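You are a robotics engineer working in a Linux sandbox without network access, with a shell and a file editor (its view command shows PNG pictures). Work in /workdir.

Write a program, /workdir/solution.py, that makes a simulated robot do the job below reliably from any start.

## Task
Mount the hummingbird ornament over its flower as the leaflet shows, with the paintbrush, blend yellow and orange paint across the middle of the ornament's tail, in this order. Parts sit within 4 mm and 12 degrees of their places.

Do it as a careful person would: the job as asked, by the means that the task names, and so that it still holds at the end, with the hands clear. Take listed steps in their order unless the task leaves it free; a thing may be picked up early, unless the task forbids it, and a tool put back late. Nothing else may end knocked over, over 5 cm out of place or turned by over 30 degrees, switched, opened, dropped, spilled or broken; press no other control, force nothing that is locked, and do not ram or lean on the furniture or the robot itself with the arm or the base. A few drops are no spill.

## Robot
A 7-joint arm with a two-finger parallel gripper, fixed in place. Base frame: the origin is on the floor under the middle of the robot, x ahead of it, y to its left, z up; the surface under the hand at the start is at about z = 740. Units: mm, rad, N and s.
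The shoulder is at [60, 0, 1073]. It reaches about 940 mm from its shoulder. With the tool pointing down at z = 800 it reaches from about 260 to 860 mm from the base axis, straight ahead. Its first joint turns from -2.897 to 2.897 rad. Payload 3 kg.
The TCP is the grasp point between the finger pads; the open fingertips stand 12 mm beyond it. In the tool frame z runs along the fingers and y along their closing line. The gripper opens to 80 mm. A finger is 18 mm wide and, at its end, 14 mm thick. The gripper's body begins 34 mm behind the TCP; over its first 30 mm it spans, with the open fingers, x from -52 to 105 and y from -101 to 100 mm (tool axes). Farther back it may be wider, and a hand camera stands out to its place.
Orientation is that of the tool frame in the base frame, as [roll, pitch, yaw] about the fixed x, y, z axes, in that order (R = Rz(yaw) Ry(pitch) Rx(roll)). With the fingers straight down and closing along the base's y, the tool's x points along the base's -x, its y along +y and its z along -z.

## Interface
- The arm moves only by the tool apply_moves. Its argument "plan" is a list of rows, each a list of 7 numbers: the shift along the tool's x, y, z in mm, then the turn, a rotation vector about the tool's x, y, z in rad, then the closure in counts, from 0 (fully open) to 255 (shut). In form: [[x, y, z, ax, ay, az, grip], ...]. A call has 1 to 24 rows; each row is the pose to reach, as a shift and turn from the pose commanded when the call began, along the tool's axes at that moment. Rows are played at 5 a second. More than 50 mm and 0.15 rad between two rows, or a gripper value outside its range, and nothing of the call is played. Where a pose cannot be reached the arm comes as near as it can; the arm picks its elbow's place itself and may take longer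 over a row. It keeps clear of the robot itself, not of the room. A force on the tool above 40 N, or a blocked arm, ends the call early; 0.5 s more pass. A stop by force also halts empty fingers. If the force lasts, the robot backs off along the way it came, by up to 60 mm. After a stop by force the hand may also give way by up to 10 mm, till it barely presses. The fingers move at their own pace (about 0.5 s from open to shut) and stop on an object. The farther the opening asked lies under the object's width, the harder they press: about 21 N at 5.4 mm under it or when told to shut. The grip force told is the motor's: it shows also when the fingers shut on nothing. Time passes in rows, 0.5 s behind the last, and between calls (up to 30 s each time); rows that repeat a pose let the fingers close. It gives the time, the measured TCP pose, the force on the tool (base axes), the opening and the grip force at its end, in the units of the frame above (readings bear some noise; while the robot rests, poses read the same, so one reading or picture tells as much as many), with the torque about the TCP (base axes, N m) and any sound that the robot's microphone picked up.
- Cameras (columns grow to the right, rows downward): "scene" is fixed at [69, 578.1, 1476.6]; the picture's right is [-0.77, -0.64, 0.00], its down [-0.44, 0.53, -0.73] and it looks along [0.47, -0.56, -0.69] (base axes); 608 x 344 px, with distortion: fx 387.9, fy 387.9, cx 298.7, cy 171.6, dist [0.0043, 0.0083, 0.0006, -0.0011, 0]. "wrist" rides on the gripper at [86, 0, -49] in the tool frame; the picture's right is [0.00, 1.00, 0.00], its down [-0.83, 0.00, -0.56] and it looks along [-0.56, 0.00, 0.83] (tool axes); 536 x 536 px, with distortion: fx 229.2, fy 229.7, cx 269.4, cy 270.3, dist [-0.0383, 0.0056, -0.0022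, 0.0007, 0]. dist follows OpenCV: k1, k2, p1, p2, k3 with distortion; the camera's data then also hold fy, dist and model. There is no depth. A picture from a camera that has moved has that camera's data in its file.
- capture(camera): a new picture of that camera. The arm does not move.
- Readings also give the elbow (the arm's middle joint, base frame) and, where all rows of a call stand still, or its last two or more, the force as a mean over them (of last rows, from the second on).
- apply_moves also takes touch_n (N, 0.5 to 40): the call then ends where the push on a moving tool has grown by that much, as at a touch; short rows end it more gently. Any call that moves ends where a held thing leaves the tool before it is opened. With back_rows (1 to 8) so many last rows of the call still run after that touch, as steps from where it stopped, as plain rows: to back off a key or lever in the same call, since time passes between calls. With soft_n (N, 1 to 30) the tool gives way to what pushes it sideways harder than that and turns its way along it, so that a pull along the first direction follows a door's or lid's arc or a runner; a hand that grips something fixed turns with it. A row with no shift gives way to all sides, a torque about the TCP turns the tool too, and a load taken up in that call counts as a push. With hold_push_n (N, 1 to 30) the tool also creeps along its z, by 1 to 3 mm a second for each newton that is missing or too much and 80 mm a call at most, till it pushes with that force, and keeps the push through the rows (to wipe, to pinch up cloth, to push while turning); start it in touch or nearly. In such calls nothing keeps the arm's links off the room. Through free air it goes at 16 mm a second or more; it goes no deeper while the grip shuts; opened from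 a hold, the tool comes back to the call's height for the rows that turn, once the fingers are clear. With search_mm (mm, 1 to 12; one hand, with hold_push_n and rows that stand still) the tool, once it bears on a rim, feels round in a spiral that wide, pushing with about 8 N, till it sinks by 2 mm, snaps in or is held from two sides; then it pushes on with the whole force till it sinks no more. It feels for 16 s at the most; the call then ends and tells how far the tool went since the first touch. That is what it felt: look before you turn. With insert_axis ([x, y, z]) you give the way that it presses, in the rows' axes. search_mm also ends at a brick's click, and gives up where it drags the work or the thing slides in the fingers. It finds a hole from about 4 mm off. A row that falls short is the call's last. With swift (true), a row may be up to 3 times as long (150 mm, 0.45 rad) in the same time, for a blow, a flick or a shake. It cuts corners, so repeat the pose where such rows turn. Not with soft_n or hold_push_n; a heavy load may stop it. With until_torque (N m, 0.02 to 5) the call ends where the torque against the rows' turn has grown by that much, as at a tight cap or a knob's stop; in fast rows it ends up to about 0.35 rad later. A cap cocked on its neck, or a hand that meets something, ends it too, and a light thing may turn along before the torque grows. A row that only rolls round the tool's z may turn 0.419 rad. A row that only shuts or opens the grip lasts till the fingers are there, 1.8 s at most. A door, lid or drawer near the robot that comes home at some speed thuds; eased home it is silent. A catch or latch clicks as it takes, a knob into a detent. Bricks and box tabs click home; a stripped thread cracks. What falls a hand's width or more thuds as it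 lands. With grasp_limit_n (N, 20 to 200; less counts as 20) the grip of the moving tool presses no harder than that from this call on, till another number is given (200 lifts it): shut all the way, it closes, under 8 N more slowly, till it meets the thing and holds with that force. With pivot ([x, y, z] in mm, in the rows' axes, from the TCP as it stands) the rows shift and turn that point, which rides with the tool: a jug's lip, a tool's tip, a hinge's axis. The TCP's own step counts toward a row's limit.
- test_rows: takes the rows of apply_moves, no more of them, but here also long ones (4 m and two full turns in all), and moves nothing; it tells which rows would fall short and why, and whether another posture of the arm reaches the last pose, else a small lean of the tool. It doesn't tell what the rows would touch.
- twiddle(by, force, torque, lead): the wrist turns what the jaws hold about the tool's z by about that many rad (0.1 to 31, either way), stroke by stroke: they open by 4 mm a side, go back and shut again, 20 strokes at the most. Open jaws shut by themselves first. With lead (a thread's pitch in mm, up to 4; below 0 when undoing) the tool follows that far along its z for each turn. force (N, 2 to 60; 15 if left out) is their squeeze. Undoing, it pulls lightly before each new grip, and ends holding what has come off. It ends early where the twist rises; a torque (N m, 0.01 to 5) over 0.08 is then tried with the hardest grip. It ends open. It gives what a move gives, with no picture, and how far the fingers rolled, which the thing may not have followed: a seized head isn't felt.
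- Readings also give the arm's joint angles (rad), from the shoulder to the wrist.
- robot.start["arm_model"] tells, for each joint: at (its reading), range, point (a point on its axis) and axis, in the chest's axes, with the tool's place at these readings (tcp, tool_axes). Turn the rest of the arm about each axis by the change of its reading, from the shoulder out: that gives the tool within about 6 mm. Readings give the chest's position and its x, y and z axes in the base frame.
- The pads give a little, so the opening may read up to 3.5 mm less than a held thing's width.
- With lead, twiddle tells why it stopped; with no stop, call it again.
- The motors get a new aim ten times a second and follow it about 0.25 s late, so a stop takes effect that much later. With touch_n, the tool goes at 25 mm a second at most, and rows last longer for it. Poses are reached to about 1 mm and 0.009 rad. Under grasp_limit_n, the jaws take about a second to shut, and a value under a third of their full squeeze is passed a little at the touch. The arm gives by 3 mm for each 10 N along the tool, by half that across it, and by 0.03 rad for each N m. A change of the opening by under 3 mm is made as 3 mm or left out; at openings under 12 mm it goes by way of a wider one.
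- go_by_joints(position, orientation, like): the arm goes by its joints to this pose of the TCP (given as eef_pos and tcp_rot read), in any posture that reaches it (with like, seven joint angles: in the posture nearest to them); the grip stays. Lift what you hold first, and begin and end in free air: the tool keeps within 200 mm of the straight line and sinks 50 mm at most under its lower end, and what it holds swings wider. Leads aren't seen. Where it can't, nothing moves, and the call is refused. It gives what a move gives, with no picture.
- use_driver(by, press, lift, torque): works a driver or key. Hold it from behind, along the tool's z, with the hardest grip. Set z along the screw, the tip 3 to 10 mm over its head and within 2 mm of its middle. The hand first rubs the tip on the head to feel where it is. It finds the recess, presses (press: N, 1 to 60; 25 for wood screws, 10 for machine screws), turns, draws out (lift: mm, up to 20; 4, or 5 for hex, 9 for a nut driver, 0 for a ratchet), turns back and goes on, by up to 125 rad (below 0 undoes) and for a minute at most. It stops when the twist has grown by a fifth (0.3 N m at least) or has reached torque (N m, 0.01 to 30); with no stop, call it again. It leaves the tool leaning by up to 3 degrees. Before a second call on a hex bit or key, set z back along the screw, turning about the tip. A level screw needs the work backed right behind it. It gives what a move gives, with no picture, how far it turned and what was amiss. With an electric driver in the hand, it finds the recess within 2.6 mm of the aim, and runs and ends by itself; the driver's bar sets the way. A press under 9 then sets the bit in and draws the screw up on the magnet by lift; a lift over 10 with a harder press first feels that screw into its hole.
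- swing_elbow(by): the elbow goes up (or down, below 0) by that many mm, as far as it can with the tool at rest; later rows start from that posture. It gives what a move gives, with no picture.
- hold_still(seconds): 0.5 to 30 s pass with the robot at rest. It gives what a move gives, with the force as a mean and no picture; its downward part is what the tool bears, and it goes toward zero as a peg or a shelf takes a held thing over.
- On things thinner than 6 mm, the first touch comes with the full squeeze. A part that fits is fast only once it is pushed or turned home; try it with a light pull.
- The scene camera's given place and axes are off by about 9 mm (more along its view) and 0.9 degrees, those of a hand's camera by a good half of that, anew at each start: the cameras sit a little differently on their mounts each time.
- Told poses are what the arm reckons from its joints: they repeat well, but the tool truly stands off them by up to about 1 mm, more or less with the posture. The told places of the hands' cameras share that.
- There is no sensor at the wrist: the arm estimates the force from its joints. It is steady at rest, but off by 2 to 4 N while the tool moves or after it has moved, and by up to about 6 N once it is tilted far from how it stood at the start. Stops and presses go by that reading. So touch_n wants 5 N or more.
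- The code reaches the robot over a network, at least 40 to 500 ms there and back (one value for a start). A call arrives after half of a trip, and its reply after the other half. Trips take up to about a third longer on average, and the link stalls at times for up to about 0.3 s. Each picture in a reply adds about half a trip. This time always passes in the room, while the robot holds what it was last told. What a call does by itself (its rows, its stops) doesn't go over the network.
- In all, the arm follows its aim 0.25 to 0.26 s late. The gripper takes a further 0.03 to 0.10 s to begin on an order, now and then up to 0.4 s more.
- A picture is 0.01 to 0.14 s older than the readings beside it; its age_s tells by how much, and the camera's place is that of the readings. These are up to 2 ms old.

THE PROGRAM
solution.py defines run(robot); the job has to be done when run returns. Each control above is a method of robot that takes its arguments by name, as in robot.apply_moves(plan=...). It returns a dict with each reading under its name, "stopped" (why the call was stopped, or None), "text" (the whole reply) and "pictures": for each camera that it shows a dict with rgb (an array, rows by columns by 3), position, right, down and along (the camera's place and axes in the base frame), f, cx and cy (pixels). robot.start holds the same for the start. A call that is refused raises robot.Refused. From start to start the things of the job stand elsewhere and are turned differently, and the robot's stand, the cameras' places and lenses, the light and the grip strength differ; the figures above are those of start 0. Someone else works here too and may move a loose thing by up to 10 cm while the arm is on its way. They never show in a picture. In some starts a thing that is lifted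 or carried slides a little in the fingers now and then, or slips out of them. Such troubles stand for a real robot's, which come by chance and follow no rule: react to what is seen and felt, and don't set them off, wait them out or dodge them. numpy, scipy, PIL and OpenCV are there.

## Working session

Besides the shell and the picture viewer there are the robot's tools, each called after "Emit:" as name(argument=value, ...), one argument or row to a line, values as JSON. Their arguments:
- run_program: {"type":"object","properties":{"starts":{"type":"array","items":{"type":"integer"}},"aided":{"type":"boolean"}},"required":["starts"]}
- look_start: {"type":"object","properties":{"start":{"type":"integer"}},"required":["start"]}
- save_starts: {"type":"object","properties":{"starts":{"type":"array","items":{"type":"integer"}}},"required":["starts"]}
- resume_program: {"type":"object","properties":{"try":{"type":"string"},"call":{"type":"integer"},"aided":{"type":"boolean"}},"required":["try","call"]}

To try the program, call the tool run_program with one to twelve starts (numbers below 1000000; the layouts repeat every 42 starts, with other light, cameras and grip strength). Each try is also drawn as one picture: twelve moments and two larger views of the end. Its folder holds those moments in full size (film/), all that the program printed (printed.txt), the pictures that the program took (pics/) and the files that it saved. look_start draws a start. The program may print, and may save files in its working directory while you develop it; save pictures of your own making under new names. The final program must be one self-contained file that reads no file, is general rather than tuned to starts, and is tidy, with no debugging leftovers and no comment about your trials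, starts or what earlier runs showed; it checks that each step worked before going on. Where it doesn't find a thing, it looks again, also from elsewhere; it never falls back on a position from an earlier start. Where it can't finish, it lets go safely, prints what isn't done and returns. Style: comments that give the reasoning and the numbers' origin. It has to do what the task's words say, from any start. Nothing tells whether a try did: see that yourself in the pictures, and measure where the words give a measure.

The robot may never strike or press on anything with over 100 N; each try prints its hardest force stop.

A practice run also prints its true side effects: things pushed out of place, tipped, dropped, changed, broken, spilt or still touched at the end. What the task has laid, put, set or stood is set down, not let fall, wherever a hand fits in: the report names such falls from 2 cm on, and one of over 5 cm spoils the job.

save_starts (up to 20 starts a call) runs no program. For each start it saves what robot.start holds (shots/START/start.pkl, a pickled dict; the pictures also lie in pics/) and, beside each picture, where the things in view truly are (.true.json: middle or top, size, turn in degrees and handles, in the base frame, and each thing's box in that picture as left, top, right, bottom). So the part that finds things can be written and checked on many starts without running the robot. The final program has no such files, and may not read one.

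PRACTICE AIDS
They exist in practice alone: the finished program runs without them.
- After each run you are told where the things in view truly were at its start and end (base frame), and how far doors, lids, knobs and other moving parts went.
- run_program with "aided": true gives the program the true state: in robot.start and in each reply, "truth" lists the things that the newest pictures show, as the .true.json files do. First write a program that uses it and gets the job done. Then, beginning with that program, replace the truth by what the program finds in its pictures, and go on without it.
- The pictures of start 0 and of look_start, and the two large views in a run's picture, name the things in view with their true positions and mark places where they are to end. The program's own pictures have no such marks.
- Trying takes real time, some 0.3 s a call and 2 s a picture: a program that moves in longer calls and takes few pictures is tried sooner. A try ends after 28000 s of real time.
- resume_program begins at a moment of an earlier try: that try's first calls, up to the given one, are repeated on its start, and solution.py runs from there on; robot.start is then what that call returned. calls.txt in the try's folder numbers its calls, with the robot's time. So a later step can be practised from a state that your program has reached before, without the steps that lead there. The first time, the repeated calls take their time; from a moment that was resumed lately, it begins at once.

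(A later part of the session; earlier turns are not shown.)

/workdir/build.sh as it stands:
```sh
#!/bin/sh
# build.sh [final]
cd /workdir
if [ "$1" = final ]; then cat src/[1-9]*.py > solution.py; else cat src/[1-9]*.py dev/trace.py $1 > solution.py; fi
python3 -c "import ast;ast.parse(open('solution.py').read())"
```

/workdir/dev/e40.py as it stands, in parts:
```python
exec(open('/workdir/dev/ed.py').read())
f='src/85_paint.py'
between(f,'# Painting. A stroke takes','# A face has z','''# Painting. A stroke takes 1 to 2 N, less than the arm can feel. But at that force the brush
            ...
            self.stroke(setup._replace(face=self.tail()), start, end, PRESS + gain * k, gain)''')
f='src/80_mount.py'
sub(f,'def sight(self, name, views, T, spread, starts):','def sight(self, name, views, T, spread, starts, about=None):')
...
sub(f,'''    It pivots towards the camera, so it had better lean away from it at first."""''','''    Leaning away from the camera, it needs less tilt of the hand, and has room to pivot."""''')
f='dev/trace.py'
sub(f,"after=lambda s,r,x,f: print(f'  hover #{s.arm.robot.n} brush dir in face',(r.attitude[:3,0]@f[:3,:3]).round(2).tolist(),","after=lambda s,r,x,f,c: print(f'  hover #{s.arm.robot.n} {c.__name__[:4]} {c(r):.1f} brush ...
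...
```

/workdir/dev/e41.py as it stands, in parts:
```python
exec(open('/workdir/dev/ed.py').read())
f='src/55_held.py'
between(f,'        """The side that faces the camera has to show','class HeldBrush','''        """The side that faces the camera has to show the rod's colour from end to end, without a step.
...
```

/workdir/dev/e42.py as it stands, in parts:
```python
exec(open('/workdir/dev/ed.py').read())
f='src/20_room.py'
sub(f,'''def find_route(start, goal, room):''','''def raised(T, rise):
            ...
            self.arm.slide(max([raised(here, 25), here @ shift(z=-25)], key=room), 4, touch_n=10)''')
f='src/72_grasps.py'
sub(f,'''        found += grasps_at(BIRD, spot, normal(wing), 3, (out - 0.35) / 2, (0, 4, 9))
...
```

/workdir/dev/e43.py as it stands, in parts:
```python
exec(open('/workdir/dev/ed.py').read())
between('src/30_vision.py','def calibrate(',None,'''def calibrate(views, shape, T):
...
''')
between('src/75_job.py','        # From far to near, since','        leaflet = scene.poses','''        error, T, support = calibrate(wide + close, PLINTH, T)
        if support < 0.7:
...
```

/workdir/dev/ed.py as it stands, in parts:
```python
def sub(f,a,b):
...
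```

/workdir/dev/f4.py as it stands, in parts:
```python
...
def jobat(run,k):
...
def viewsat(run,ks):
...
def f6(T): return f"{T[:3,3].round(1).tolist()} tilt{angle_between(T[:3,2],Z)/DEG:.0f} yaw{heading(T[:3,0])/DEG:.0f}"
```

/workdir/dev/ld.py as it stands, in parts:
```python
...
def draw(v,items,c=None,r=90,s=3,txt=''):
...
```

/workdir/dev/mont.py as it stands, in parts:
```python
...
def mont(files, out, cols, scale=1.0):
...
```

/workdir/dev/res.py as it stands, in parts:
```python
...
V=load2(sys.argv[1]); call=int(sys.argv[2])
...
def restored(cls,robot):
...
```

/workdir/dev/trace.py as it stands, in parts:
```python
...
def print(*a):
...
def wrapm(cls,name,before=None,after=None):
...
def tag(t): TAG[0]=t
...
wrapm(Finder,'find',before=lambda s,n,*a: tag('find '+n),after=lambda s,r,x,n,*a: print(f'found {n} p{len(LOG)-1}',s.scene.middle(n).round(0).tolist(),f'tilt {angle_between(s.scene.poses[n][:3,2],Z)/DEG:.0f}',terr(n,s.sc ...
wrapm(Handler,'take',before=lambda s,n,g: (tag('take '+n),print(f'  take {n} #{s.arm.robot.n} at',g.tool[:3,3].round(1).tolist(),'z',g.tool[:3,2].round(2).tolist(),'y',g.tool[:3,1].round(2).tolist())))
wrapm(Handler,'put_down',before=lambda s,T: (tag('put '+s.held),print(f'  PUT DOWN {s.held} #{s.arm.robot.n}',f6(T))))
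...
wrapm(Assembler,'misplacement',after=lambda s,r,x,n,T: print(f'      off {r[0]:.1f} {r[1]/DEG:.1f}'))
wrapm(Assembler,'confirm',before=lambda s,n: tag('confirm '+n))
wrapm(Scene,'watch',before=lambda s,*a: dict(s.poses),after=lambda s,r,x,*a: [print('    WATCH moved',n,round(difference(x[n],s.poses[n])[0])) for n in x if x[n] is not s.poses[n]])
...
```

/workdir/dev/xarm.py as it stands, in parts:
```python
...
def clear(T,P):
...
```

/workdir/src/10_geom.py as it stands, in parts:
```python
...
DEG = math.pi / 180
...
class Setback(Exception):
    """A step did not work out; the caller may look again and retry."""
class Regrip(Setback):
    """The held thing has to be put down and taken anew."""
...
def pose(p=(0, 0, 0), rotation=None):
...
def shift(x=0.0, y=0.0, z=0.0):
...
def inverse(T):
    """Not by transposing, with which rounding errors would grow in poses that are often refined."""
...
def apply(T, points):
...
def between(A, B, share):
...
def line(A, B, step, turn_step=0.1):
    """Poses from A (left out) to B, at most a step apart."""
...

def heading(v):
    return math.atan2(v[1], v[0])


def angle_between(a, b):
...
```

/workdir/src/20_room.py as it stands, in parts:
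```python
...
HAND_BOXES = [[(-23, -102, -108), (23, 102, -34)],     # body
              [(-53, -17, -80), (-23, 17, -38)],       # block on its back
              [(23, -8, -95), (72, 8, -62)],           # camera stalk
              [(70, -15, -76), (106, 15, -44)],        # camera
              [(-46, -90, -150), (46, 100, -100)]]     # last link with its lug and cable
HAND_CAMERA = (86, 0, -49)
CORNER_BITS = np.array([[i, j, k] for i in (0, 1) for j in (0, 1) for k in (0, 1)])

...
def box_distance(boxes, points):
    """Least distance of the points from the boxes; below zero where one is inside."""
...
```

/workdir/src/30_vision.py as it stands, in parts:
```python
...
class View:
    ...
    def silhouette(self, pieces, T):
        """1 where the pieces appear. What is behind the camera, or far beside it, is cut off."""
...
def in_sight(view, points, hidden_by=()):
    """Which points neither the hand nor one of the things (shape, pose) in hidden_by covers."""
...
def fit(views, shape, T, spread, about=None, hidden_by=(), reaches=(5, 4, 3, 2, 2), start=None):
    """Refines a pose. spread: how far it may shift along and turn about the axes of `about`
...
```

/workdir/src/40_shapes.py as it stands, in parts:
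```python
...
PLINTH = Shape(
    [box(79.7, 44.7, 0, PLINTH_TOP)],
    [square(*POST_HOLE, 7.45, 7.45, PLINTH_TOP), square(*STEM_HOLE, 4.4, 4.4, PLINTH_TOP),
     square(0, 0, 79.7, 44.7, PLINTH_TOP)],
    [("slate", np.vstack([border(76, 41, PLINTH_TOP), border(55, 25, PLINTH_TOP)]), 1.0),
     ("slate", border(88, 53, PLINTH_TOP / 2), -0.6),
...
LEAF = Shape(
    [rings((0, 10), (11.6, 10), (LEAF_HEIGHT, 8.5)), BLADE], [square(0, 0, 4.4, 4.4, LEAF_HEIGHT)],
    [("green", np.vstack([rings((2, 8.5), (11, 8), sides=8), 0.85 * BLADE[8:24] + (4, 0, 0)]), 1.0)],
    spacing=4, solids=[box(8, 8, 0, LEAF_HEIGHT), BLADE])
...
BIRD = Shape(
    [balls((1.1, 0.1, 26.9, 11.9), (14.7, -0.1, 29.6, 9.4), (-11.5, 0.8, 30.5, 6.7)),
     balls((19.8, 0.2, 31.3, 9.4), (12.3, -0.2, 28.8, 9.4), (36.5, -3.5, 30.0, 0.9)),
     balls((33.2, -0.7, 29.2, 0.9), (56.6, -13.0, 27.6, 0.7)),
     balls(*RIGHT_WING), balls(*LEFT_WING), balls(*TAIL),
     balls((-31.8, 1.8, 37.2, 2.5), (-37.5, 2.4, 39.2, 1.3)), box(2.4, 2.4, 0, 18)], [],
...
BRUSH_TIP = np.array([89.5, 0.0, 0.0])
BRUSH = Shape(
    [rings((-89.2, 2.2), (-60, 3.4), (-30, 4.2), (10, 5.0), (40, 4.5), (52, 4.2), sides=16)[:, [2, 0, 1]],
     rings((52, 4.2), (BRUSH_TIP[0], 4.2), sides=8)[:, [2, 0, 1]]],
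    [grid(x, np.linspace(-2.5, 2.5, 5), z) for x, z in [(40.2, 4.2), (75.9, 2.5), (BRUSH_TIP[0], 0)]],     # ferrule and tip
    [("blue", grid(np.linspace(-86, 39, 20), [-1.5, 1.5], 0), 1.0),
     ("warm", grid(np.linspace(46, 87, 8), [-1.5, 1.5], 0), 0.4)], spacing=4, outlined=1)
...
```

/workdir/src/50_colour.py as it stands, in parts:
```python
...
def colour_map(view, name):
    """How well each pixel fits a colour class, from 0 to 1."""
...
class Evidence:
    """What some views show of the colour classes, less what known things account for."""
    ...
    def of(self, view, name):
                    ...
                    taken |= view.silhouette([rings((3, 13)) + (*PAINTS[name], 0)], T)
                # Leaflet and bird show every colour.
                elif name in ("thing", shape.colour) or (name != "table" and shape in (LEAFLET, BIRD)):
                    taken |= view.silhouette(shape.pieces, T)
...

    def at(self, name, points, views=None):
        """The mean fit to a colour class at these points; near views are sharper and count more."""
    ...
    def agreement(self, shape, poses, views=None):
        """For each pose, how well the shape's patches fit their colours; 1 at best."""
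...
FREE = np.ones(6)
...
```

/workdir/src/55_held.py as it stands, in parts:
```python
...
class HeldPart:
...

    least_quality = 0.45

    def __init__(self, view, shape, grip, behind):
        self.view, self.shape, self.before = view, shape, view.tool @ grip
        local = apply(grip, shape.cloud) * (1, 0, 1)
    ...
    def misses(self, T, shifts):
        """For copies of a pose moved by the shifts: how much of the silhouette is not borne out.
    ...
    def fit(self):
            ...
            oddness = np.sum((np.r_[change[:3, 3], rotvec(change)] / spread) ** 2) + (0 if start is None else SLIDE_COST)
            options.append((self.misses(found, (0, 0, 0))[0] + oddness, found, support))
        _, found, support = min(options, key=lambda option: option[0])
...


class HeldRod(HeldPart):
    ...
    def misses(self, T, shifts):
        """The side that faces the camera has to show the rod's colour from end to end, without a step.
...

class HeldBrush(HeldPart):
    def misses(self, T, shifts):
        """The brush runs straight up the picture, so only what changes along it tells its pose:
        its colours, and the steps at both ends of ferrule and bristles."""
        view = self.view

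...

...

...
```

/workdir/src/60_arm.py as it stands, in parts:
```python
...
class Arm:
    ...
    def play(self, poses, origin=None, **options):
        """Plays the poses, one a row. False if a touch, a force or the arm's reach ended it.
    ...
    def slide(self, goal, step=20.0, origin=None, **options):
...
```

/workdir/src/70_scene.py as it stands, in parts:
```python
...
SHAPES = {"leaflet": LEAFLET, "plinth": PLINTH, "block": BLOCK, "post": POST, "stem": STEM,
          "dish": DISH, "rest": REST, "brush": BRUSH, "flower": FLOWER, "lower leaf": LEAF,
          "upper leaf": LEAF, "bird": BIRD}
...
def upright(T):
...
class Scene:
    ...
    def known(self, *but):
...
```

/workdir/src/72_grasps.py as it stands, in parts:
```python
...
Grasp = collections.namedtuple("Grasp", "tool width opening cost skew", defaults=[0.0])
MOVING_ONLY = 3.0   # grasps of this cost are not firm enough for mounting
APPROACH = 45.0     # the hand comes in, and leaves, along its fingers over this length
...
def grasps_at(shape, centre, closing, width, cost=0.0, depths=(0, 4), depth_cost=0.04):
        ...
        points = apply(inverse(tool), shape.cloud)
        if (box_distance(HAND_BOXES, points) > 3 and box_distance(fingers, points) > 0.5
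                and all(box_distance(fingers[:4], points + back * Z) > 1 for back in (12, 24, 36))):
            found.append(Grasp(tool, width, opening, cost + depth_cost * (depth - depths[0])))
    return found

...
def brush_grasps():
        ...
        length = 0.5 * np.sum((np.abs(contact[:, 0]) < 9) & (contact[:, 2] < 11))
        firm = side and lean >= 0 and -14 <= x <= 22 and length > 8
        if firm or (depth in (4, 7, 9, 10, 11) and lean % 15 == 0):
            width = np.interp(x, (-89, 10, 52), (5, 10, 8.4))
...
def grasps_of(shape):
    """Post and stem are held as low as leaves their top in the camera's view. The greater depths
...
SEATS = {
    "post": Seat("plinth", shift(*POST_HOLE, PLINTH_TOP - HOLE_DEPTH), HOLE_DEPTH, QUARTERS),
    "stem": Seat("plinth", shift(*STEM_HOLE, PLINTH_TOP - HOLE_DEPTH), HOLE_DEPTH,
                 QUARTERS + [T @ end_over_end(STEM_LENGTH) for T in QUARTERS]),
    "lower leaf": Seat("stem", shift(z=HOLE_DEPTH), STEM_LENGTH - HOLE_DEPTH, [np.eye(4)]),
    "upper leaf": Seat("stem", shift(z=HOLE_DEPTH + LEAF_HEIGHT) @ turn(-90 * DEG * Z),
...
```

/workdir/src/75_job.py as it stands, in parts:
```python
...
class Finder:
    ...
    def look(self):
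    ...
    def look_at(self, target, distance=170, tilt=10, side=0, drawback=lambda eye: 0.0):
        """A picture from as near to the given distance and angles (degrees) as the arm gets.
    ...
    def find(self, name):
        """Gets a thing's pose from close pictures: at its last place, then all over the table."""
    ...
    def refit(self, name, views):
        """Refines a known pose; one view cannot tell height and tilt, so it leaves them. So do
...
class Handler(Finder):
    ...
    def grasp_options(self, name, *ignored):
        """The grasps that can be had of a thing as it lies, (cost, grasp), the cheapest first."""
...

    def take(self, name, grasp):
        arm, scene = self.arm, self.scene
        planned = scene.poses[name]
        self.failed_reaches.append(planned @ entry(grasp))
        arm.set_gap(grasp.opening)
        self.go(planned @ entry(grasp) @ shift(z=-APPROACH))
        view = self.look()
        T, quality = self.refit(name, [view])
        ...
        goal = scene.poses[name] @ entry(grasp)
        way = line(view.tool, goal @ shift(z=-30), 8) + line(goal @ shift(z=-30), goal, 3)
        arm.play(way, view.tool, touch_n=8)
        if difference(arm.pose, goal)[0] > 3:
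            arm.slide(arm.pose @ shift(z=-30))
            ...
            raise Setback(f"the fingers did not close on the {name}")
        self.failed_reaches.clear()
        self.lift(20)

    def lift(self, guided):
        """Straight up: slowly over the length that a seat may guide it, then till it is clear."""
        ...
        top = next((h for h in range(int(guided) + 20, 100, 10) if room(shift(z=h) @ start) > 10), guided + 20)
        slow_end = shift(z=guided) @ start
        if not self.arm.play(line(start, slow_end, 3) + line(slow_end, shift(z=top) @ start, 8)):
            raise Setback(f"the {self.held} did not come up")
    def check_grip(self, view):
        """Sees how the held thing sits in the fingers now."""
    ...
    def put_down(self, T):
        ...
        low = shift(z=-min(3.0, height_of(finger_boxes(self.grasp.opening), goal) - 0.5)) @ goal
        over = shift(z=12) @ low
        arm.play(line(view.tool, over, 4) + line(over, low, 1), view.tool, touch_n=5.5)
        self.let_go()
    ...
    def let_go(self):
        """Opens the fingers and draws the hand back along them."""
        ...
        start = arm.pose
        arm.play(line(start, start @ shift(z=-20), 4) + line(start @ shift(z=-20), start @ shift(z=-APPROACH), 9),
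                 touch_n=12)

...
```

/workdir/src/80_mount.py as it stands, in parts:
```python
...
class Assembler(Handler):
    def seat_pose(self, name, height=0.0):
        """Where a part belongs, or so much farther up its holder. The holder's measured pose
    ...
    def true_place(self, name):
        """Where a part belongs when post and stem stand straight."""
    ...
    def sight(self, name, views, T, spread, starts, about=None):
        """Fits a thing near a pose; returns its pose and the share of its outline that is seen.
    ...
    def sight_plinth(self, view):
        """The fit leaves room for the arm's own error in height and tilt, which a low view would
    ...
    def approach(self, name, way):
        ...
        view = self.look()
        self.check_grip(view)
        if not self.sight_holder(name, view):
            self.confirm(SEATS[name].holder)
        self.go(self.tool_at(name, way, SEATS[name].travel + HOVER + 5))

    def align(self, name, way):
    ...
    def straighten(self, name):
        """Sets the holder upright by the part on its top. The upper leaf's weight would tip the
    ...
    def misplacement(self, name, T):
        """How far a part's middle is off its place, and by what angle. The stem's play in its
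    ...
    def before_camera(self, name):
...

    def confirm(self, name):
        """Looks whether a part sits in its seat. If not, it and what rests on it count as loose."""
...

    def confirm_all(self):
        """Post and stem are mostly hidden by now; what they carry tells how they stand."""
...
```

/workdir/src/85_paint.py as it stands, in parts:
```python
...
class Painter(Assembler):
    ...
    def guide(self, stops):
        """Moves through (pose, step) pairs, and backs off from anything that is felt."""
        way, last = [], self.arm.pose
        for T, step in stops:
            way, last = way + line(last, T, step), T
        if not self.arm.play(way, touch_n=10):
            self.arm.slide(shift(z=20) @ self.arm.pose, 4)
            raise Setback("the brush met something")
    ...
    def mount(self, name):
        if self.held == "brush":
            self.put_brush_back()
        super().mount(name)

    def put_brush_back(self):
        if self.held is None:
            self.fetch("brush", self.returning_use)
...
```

```bash
cd /workdir && grep -A22 "found brush p90" runs/034_start445/trace.txt | cut -c1-150; python3 - <<'E'
exec(open('dev/ed.py').read())
# brush fit: the handle's width counts
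sub('src/55_held.py','''    least_quality = 0.45

''','''    least_quality = 0.45
    support_weight = 0.0    # the misses already take in the whole silhouette

''')
sub('src/55_held.py','''            options.append((self.misses(found, (0, 0, 0))[0] + oddness, found, support))''',
'''            options.append((self.misses(found, (0, 0, 0))[0] + oddness - self.support_weight * support, found, support))''')
sub('src/55_held.py','''class HeldBrush(HeldPart):
''','''class HeldBrush(HeldPart):
    support_weight = 50.0   # a pivot towards the camera shows mainly in the handle's width

''')
sub('src/72_grasps.py','''        firm = side and lean >= 0 and -14 <= x <= 22 and length > 8
''','''        off_view = angle_between(apply(inverse(tool), BRUSH_TIP) - HAND_CAMERA, HAND_CAMERA_AXIS)
        firm = side and lean >= 0 and -14 <= x <= 22 and length > 8 and off_view < 42 * DEG
''')
sub('src/20_room.py','HAND_CAMERA = (86, 0, -49)\n','HAND_CAMERA, HAND_CAMERA_AXIS = (86, 0, -49), (-0.56, 0, 0.83)\n')
sub('src/85_paint.py','''        self.check_grip(view)
        return view
''','''        self.check_grip(view)
        if not in_sight(view, apply(view.tool @ self.grip, [BRUSH_TIP])).all():
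            raise Regrip("the brush has pivoted out of the camera's view")
        return view
''')
# fingers: more room, slower end
sub('src/72_grasps.py','''        if (box_distance(HAND_BOXES, points) > 3 and box_distance(fingers, points) > 0.5
''','''        room = box_distance(fingers, points)
        if (box_distance(HAND_BOXES, points) > 3 and room > 0.5
''')
sub('src/72_grasps.py','''            found.append(Grasp(tool, width, opening, cost + depth_cost * (depth - depths[0])))''',
'''            found.append(Grasp(tool, width, opening, cost + depth_cost * (depth - depths[0]) + 0.2 * max(0, 1.5 - room)))''')
sub('src/75_job.py','''        way = line(view.tool, goal @ shift(z=-30), 8) + line(goal @ shift(z=-30), goal, 3)
        arm.play(way, view.tool, touch_n=8)
''','''        arm.play(through(view.tool, [(goal @ shift(z=-30), 8), (goal @ shift(z=-4), 3), (goal, 1)]), view.tool, touch_n=8)
''')
sub('src/10_geom.py','''def heading(v):''','''def through(start, stops):
    """Poses from the start through stops (pose, step on the way there)."""
    return [T for A, (B, step) in zip([start] + [stop[0] for stop in stops], stops) for T in line(A, B, step)]


def heading(v):''')
between('src/85_paint.py','''        way, last = [], self.arm.pose
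''','''            self.arm.slide(shift(z=20)''','''        if not self.arm.play(through(self.arm.pose, stops), touch_n=10):
''')
sub('src/75_job.py','''        slow_end = shift(z=guided) @ start
        if not self.arm.play(line(start, slow_end, 3) + line(slow_end, shift(z=top) @ start, 8)):''','''        if not self.arm.play(through(start, [(shift(z=guided) @ start, 3), (shift(z=top) @ start, 8)])):''')
sub('src/75_job.py','''        over = shift(z=12) @ low
        arm.play(line(view.tool, over, 4) + line(over, low, 1), view.tool, touch_n=5.5)''','''        arm.play(through(view.tool, [(shift(z=12) @ low, 4), (low, 1)]), view.tool, touch_n=5.5)''')
sub('src/75_job.py','''        arm.play(line(start, start @ shift(z=-20), 4) + line(start @ shift(z=-20), start @ shift(z=-APPROACH), 9),
                 touch_n=12)''','''        arm.play(through(start, [(start @ shift(z=-20), 4), (start @ shift(z=-APPROACH), 9)]), touch_n=12)''')
# take = close_on + lift
sub('src/75_job.py','''    def take(self, name, grasp):
        arm, scene = self.arm, self.scene
''','''    def take(self, name, grasp):
        self.close_on(name, grasp)
        self.lift(20)

    def close_on(self, name, grasp):
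        arm, scene = self.arm, self.scene
''')
sub('src/75_job.py','''        self.failed_reaches.clear()
        self.lift(20)
''','''        self.failed_reaches.clear()
''')
# plinth only accounts for its own grey
sub('src/50_colour.py','''                # Leaflet and bird show every colour.
''','''                elif shape is PLINTH and name == "thing":       # parts show well against its grey
                    taken |= view.silhouette(shape.pieces, T) & (colour_map(view, "slate") > 0.2)
                # Leaflet and bird show every colour.
''')
between('src/80_mount.py','    def confirm(self, name):','    def confirm_all(self):','''    def confirm(self, name, may_nudge=True):
        """Looks whether a part sits in its seat. If not, it and what rests on it count as loose."""
        scene, views, seen = self.scene, [], None
        starts = [*(2 * np.eye(6)[:3]), (3, 0, 0, 0, 0.05, 0), (0, 3, 0, -0.05, 0, 0)]      # shifted, or leaning
        for side in [None] * self.before_camera(name) + [70, -70, 0, 120]:
            view = (self.look() if side is None else
                    self.look_at(apply(self.seat_pose(name), SHAPES[name].middle), 150, 50, side))
            if not self.sight_plinth(view):
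                if side is not None:
                    self.find("plinth")     # someone may have moved it
                    views, seen = [], None
                continue
            views.append(view)
            T, support = self.sight(name, views, self.seat_pose(name), (1, 1, 3, 0.05, 0.05, 0.1), starts)
            if support > 0.6:
                distance, angle = self.misplacement(name, T)
                # The task's 4 mm and 12 degrees, less what one picture, or several, may be off.
                if distance < 2.5 + 0.3 * len(views) and angle < (8 + 0.7 * len(views)) * DEG:
                    scene.poses[name] = self.seat_pose(name)
                    scene.mounted += [name] * (name not in scene.mounted)
                    return
                seen = inverse(self.true_place(name)) @ T
        scene.poses[name] = self.seat_pose(name) if seen is None else self.true_place(name) @ seen
        scene.mounted = [part for part in scene.mounted if name not in (part, SEATS[part].holder)]
        if name == "bird" and may_nudge and self.held is None and seen is not None and abs(seen[2, 3]) < 2.5:
            self.nudge_bird(seen[:3, 3])
            return self.confirm(name, False)
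        raise Setback(f"the {name} does not sit in its place")

    def nudge_bird(self, off):
        """The bird is down in its seat, but the post leans: takes a wing and sets both upright."""
        grasp = next((grasp for _, grasp in self.grasp_options("bird") if grasp.cost < MOVING_ONLY), None)
        if grasp is not None:
            self.close_on("bird", grasp)
            self.scene.poses["post"] = self.true_place("post") @ pose(off)
            self.straighten("bird")
            self.let_go()

''')
sub('src/85_paint.py','''            self.put_brush_back()
        super().mount(name)
''','''            self.put_brush_back()
            if name == "bird":      # with the hand free, a nudge may do
                return self.confirm(name)
        super().mount(name)
''')
sub('dev/trace.py',"wrapm(Assembler,'confirm',before=lambda s,n: tag('confirm '+n))","wrapm(Assembler,'confirm',before=lambda s,n,*a: tag('confirm '+n))\nwrapm(Assembler,'nudge_bird',before=lambda s,o: print('DEV nudge',o.round(1).tolist()))")
sub('dev/trace.py',"wrapm(Handler,'take',","wrapm(Handler,'close_on',")
E
cat > dev/x6.py <<'E'
exec(open('/workdir/dev/f4.py').read())
# bird on the post: quality of refit
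J=jobat('034_start438',112); V=viewsat('034_start438',[112,113,114])
for n in (1,2,3): print(n,J.refit('bird',V[:n])[1])
for s in (LEAF,BRUSH,BIRD): g=grasps_of(s); print(len(g),sum(x.cost<MOVING_ONLY for x in g))
E
python3 dev/x6.py; cat dev/res.py; grep -n "capture\|apply" runs/034_start445/calls.txt | sed -n '262,275p' | cut -c1-120
```

```text
found brush p90 [410.0, -190.0, 744.0] tilt 3 truth d[-0.3, 1.6, -0.6] yaw121.0 tilt2 z[737.0, 752.0]
    sight bird p91 0.48 [0.23, -0.18, -0.86] [2.9, -2.0, -1.2] truth d[-6.5, 4.7, -0.6] yaw174.0 tilt3 z[814.0, 886.0]
      off 2.9 3.8
    sight bird p92 0.47 [0.15, -1.93, -0.26] [-1.4, -1.7, 0.5] truth d[-6.8, 2.6, -0.1] yaw174.0 tilt3 z[814.0, 886.0]
      off 2.0 2.2
    sight bird p93 0.42 [0.0, 0.59, 1.32] [0.4, -1.0, -1.7] truth d[-7.6, 1.8, 1.4] yaw174.0 tilt3 z[814.0, 886.0]
      off 1.9 2.0
    sight bird p94 0.47 [0.24, -0.25, 0.45] [-1.0, -1.3, -0.8] truth d[-7.2, 2.4, 0.5] yaw174.0 tilt3 z[814.0, 886.0]
      off 1.3 1.8
Could not check the ornament: the bird does not sit in its place.
  overview p 98
found bird p107 [499.0, 57.0, 850.0] tilt 4 truth d[-1.5, 1.0, 0.1] yaw174.0 tilt3 z[814.0, 886.0]
  take bird #309 at [4.0, -23.0, 48.5] z [-0.0, 0.75, -0.66] y [-0.0, -0.66, -0.75]
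    #315 1 {'grasp_limit_n': 25.0} -> z865.0 gap3.6 F[0.4, 2.7, 2.8] 
  insert bird #316 [(0.4, 0)]
    grip p110 q0.88 [0.3, -0.6] 0.7 truth d[-1.8, 1.3, 0.6] yaw174.0 tilt3 z[876.0, 948.0]
    sight post p110 0.90 [0.07, -0.11, 0.0] [0.0, 0.0, -0.7] 
    grip p111 q0.87 [0.1, -0.2] 0.2 truth d[-2.4, 1.5, 1.6] yaw175.0 tilt1 z[850.0, 919.0]
    sight post p111 0.89 [0.04, -0.04, 0.0] [-0.0, 0.1, -1.1] 
    grip p112 q0.86 [0.1, 0.1] -0.1 truth d[-2.3, 1.4, 1.3] yaw176.0 tilt1 z[844.0, 913.0]
    sight post p112 0.91 [0.07, -0.04, 0.0] [0.0, 0.1, -1.9] 
    try #323 [0.0, 0.0, 0.0] IN
    home at -0.3 F2.9
1 0.4748031258913088
2 0.48931347927766783
3 0.4819817920919416
571 237
3515 755
609 401
# res.py RUN CALL -> dev/state.py: what the program knew at the last picture before that call
__name__='x'
exec(open('/workdir/dev/v3.py').read())
import base64,zlib
V=load2(sys.argv[1]); call=int(sys.argv[2])
later=[v for v in V if v.l['n']>=call]; l=(later[0] if later else V[-1]).l
if 'table' in V[-1].l: table,fix=V[-1].l['table'],V[-1].l['fixtures']
else:
    S=Scene((69,578,1476)); S.table=table_outline(Evidence(V[:13])); S.poses=dict(l['poses']); S.add_wall(); table,fix=S.table.points[S.table.vertices],S.fixtures
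st=dict(poses={k:T.tolist() for k,T in l['poses'].items()},mounted=l['mounted'],held=l['held'],grip=None if l['grip'] is None else l['grip'].tolist(),error=l['error'].tolist(),told=l['told'].tolist(),table=table.tolist(),fixtures=fix.round().tolist(),colour=V[0].mount.table_colour.tolist(),extra=l.get('extra'))
print('state of call',l['n'],'held',l['held'],'mounted',l['mounted'])
open('dev/state.py','w').write(f'''
import base64,zlib
STATE=pickle.loads(zlib.decompress(base64.b64decode({base64.b64encode(zlib.compress(pickle.dumps(st)))!r})))
def restored(cls,robot):
    S=STATE; robot.start=dict(robot.start); robot.start['pictures']={{'wrist':robot.r.capture(camera='wrist')['pictures']['wrist'],'scene':{{'position':(69,578,1476),'right':(-.77,-.64,0),'down':(-.44,.53,-.73),'along':(.47,-.56,-.69)}}}}
    job=cls(robot); s,m=job.scene,job.arm.mount
    s.poses={{k:np.array(T) for k,T in S['poses'].items()}}; s.mounted=S['mounted']; s.table=ConvexHull(S['table']); s.fixtures=np.array(S['fixtures'])
    m.error,m.told,m.calibrated,m.table_colour=np.array(S['error']),np.array(S['told']),True,np.array(S['colour'])
    job.arm.closure=255 if S['held'] else int(round(255*(1-min(80,job.arm.gap)/80)))
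    if S['held']: job.held,job.grip=S['held'],np.array(S['grip'])
    if S['extra']:
        for k,x in S['extra'].items(): setattr(job,k,Grasp(*x) if k=='grasp' and x else x)
    return job
''')
265:265 610.9 s capture
266:266 615.4 s apply_moves
267:267 616.2 s apply_moves
268:268 619.0 s apply_moves
269:269 622.0 s apply_moves
270:270 622.0 s capture
271:271 625.7 s apply_moves
272:272 625.8 s capture
273:273 628.8 s apply_moves
274:274 628.9 s capture
275:275 635.0 s apply_moves
276:276 635.8 s apply_moves
277:277 635.8 s capture
278:278 639.4 s apply_moves
```

```bash
cd /workdir && cat > dev/x6.py <<'E'
exec(open('/workdir/dev/f4.py').read())
J=jobat('034_start438',112); V=viewsat('034_start438',[112,113,114])
ev=Evidence(V,J.scene.known('bird')); T=J.scene.poses['bird']
for n in (1,3):
    T2,s=fit(V[:n],BIRD,T,FREE*(4,4,4,.1,.1,.1),pose(apply(T,BIRD.middle)),ev.known); print(n,'support',round(s,2),'agree',ev.agreement(BIRD,T2,V[:n]),[round(float(ev.at(c,apply(T2,p),V[:n]).mean()),2) for c,p,w in BIRD.patches],f6(inverse(T)@T2))
starts=[*(2*np.eye(6)[:3]),(3,0,0,0,0.05,0),(0,3,0,-0.05,0,0)]
for run,k0 in [('034_start445',91),('034_start438',108),('033_start433',100)]:
    J=jobat(run,k0); V=viewsat(run,range(k0,k0+4)); J.grip=None
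    for n in range(4):
        J.sight_plinth(V[n]); T,s=J.sight('bird',V[:n+1],J.seat_pose('bird'),(1,1,3,.05,.05,.1),starts); print(run,V[n].tag,round(s,2),(inverse(J.true_place('bird'))@T)[:3,3].round(1),np.round(J.misplacement('bird',T),2))
V=viewsat('034_start438',[112,113,114]); J=jobat('034_start438',112)
mont([draw(v,[(BIRD,J.scene.poses['bird'])],r=110,s=2) for v in V],'dev/a.png',3,1)
E
python3 dev/x6.py
```

```text
1 support 0.43 agree 0.5667814525203332 [0.63, 0.34, 0.67] [-6.6, 3.6, -0.8] tilt8 yaw0
3 support 0.38 agree 0.5793481995684985 [0.62, 0.31, 0.79] [-2.8, 1.0, -0.2] tilt2 yaw-1
034_start445 confirm bird 0.79 [-3.3  0.5 -0.8] [6.9  0.09]
034_start445 confirm bird 0.79 [-3.6 -0.  -0.4] [6.75 0.08]
034_start445 confirm bird 0.81 [-4.1  0.1 -0.5] [7.2  0.07]
034_start445 confirm bird 0.8 [-3.7  0.9 -0.4] [6.73 0.07]
034_start438 confirm bird 0.79 [-1.3 -0.4  0.7] [4.54 0.07]
034_start438 confirm bird 0.82 [-2.8  0.3 -0.5] [5.13 0.05]
034_start438 confirm bird 0.8 [-2.9  0.3 -0.5] [5.32 0.05]
034_start438 confirm bird 0.79 [-3.6  0.6 -0.5] [6.3  0.06]
033_start433 confirm bird 0.84 [-1.9  0.7 -2. ] [4.39 0.05]
033_start433 confirm bird 0.76 [-2.1 -0.1 -0.5] [4.76 0.06]
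033_start433 confirm bird 0.76 [-2.3 -0.6 -0.6] [4.9  0.06]
033_start433 confirm bird 0.76 [-2.  -0.3 -0.7] [4.42 0.05]
```

View /workdir/dev/a.png

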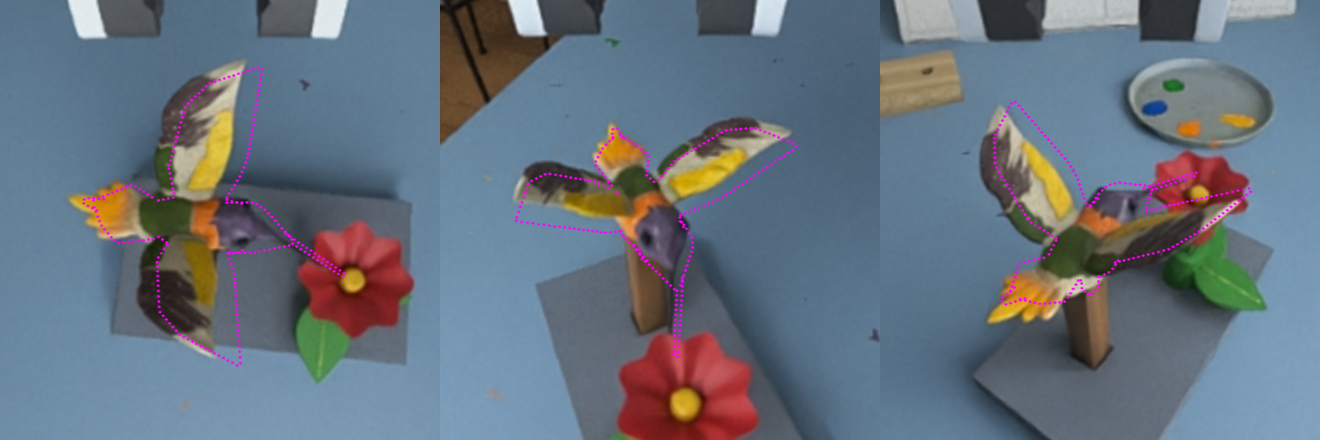

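```bash
cd /workdir && python3 dev/res.py 034_start445 272 && cat > dev/nudge.py <<'E'
def _run(robot):
    job=restored(Job,robot); job.painted=['yellow','orange']; job.brush_home=None
    print('DEV work',job.work())
E
./build.sh "dev/state.py dev/nudge.py"
```

```text
state of call 272 held None mounted ['post', 'stem', 'lower leaf', 'upper leaf', 'flower', 'bird']
```

Emit:
resume_program(
  try="034_start445",
  call=272,
  aided=true,
)

```text
start 445: the program ran to its end; ended at 702 s after 31 calls; force stops 1, the hardest at 40 N; side effects: none; picture: runs/035_start445/film.png
truly, at the start (base frame, mm): slate plinth middle [470.0, 67.0, 750.0], turned 174.0 degrees; oak post middle [595.0, 327.0, 789.0], turned -86.0 degrees; flower stem middle [599.0, 277.0, 778.0], turned -86.0 degrees; clay leaf middle [420.0, 214.0, 746.0], turned -141.0 degrees; clay leaf middle [679.0, 285.0, 746.0], turned 67.0 degrees; clay flower middle [597.0, 186.0, 755.0], turned -26.0 degrees; hummingbird ornament middle [449.0, 392.0, 758.0], turned 37.0 degrees; paintbrush middle [409.0, -192.0, 745.0], turned 122.0 degrees; paint dish middle [520.0, -107.0, 745.0], turned 10.0 degrees
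truly, at the end (base frame, mm): slate plinth middle [470.0, 67.0, 750.0], turned 174.0 degrees; oak post middle [504.0, 58.0, 789.0], turned -96.0 degrees; clay leaf middle [419.0, 80.0, 766.0], turned 175.0 degrees; clay leaf middle [442.0, 99.0, 778.0], turned 84.0 degrees; clay flower middle [440.0, 79.0, 815.0], turned -5.0 degrees; hummingbird ornament middle [495.0, 57.0, 849.0], turned 173.0 degrees; paintbrush middle [410.0, -192.0, 745.0], turned 121.0 degrees; paint dish middle [516.0, -101.0, 745.0], turned 9.0 degrees; brush rest middle [570.0, -230.0, 750.0], turned 0.0 degrees
DEV nudge [-3.6, 0.9, -0.5] | DEV work True | pictures 12 real 993 robot 702.1 {} FINAL flow 0.8 t0 orna 1.1 t0 l2 1.8 t5
```

```bash
cd /workdir && cat runs/035_start445/trace.txt | cut -c1-150 | head -14; grep -A34 "insert stem" runs/034_start438/trace.txt | grep -v "sight" | cut -c1-130; echo; grep -A40 "insert flower" runs/034_start449/trace.txt | grep -E "try|insert|home"| cut -c1-130; grep -A14 "insert stem" runs/034_start443/trace.txt | cut -c1-130
```

```text
    sight bird p0 0.82 [-3.12, 0.51, -0.7] [-0.1, -5.0, -0.1] truth d[-1.6, 1.4, -0.1] yaw174.0 tilt3 z[814.0, 886.0]
      off 6.7 5.0
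    sight bird p1 0.80 [-3.43, -0.03, -0.56] [-0.1, -4.4, -0.6] truth d[-1.6, 1.3, -0.0] yaw174.0 tilt3 z[814.0, 886.0]
      off 6.6 4.5
    sight bird p2 0.80 [-3.48, 0.18, -0.35] [-0.4, -5.0, 0.1] truth d[-1.9, 0.9, 0.2] yaw174.0 tilt3 z[814.0, 886.0]
      off 7.1 5.0
    sight bird p3 0.80 [-3.61, 0.89, -0.54] [-0.2, -4.2, -0.6] truth d[-1.7, 1.2, -0.1] yaw174.0 tilt3 z[814.0, 886.0]
      off 6.7 4.2
DEV nudge [-3.6, 0.9, -0.5]
  take bird #10 at [4.0, -23.0, 48.5] z [-0.0, 0.75, -0.66] y [-0.0, -0.66, -0.75]
    #17 1 {'grasp_limit_n': 25.0} -> z864.9 gap3.6 F[0.1, 2.3, 2.4] 
    straightened [3.6, -0.7, -0.3]
    sight bird p6 0.86 [-0.41, 0.19, -1.15] [-0.3, -1.4, -2.4] truth d[-0.6, 1.2, -0.0] yaw173.0 tilt0 z[816.0, 883.0]
      off 2.0 2.8
  insert stem #61 [(0.1, 0)]
    grip p26 q1.00 [-0.4, 0.3] -0.8 truth d[-0.9, 0.4, 0.6] yaw-44.0 tilt0 z[805.0, 873.0]
    grip p27 q1.00 [-0.1, 0.0] -0.3 truth d[-1.1, 0.3, 0.7] yaw-44.0 tilt1 z[777.0, 845.0]
    grip p28 q1.00 [-0.0, 0.0] -0.1 truth d[-1.4, 0.5, 0.9] yaw-43.0 tilt1 z[771.0, 839.0]
    try #69 [0.0, 0.0, 0.0] rim -0.1
    grip p29 q0.99 [0.0, -0.0] 0.0 truth d[-0.6, 0.6, 0.5] yaw-44.0 tilt1 z[763.0, 831.0]
    grip p30 q0.99 [-0.0, -0.0] -0.1 truth d[-0.9, 0.1, 0.4] yaw-44.0 tilt1 z[772.0, 840.0]
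    try #74 [0.3, -0.3, 0.3] rim -0.1
    grip p31 q1.00 [0.1, -0.0] 0.0 truth d[-0.8, 1.0, 0.4] yaw-44.0 tilt1 z[763.0, 831.0]
    try #77 [-0.2, 0.2, 0.3] rim -1.0
    grip p32 q1.00 [0.1, -0.0] 0.0 truth d[-1.2, 0.9, 0.2] yaw-43.0 tilt2 z[763.0, 831.0]
    try #80 [0.9, -0.9, 0.3] rim -0.0
    grip p33 q0.99 [0.0, -0.1] -0.1 truth d[-0.8, 0.6, 0.4] yaw-43.0 tilt1 z[763.0, 831.0]
    try #83 [-0.2, -0.9, 0.3] rim -0.9
    grip p34 q1.00 [0.0, 0.0] -0.0 truth d[-1.0, 0.7, 0.3] yaw-43.0 tilt1 z[763.0, 831.0]
    try #86 [0.9, 0.3, 0.3] rim -0.3
    grip p35 q0.98 [0.0, -0.0] -0.0 truth d[-0.6, 0.5, 0.9] yaw-43.0 tilt2 z[762.0, 830.0]
    grip p36 q1.00 [-0.0, 0.0] -0.1 truth d[-0.6, 0.3, 0.3] yaw-43.0 tilt2 z[772.0, 840.0]
    grip p37 q1.00 [0.0, 0.0] -0.1 truth d[-1.1, 0.7, 0.1] yaw-43.0 tilt1 z[771.0, 840.0]
    try #93 [-0.9, -0.3, 0.2] rim -1.2
    grip p38 q1.00 [0.0, 0.0] 0.0 truth d[-0.6, -0.1, 0.3] yaw-44.0 tilt2 z[763.0, 831.0]
    try #96 [0.2, 0.9, 0.2] rim -1.2
    grip p39 q1.00 [0.0, -0.0] 0.0 truth d[-0.7, 0.4, 0.7] yaw-43.0 tilt2 z[763.0, 831.0]
    try #99 [0.3, -1.4, 0.2] rim -0.1
    grip p40 q1.00 [0.0, -0.0] 0.0 truth d[-0.3, 0.4, 1.0] yaw-43.0 tilt2 z[763.0, 831.0]
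    try #102 [1.4, -0.2, 0.2] rim 0.0
    grip p41 q0.99 [0.0, -0.0] -0.0 truth d[0.1, 0.2, 0.3] yaw-43.0 tilt1 z[763.0, 831.0]
    try #105 [-0.9, 0.8, 0.2] rim -1.0
    grip p42 q1.00 [0.0, 0.0] -0.1 truth d[-0.7, 0.5, 0.8] yaw-43.0 tilt2 z[763.0, 831.0]
    try #108 [1.4, -1.3, 0.2] rim 0.2
    grip p43 q1.00 [0.0, -0.0] 0.0 truth d[-0.5, 0.1, 0.4] yaw-43.0 tilt2 z[763.0, 831.0]
    try #111 [-1.4, 0.2, 0.2] rim -0.7
    grip p44 q0.98 [-0.1, 0.0] -0.1 truth d[-0.7, 0.7, 0.5] yaw-44.0 tilt2 z[763.0, 831.0]
    try #113 [-0.4, 1.4, 0.2] IN
    home at 0.2 F1.9

  insert flower #135 [(0.0, 0), (0.0, 0)]
    try #143 [0.0, 0.0, 0.0] rim -2.7
    try #150 [0.0, 0.0, 0.0] rim 0.1
    try #157 [0.0, 0.0, 0.0] rim -0.1
    try #160 [0.7, -0.3, 0.0] rim -0.0
    try #163 [-0.7, 0.3, 0.0] rim -0.1
    try #166 [0.3, 0.7, 0.0] rim -0.2
    try #169 [-0.3, -0.7, 0.0] rim -0.1
    try #176 [0.0, 0.0, 0.0] rim -0.0
    try #179 [0.3, -0.7, 0.0] rim -0.1
    try #182 [-0.3, 0.7, 0.0] rim 0.1
    try #185 [0.7, 0.3, 0.0] rim 0.1
  insert stem #92 [(0.0, 0)]
    grip p40 q1.00 [-0.4, -0.2] 0.2 truth d[-0.3, 0.8, -0.1] yaw50.0 tilt0 z[806.0, 874.0]
    grip p41 q1.00 [-0.3, 0.2] 0.3 truth d[-0.2, 1.3, -0.3] yaw50.0 tilt0 z[777.0, 845.0]
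    grip p42 q1.00 [-0.2, 0.1] 0.3 truth d[0.4, 1.1, -0.4] yaw50.0 tilt1 z[773.0, 841.0]
    try #100 [0.0, 0.0, 0.0] rim -1.9
    grip p43 q1.00 [-0.2, 0.0] 0.0 truth d[0.4, 1.4, -0.2] yaw50.0 tilt1 z[763.0, 832.0]
    grip p44 q1.00 [0.2, -0.0] 0.5 truth d[-0.2, 0.8, -0.7] yaw50.0 tilt1 z[773.0, 841.0]
    try #105 [0.0, 0.0, 0.0] rim -2.1
    grip p45 q1.00 [-0.3, 0.0] -0.3 truth d[0.5, 0.9, -0.9] yaw50.0 tilt2 z[764.0, 832.0]
    try #108 [0.5, 0.6, 0.0] rim -1.0
    grip p46 q1.00 [-0.2, 0.0] -0.1 truth d[0.1, 1.6, -0.5] yaw50.0 tilt1 z[764.0, 832.0]
    try #111 [-0.5, -0.6, 0.0] rim -1.0
    grip p47 q0.97 [-0.2, 0.1] 0.1 truth d[0.2, 1.4, -0.6] yaw50.0 tilt1 z[764.0, 832.0]
    try #113 [-0.6, 0.5, 0.0] IN
    home at -1.3 F2.7
```

```bash
cd /workdir && ./build.sh
```

```text
(no output)
```

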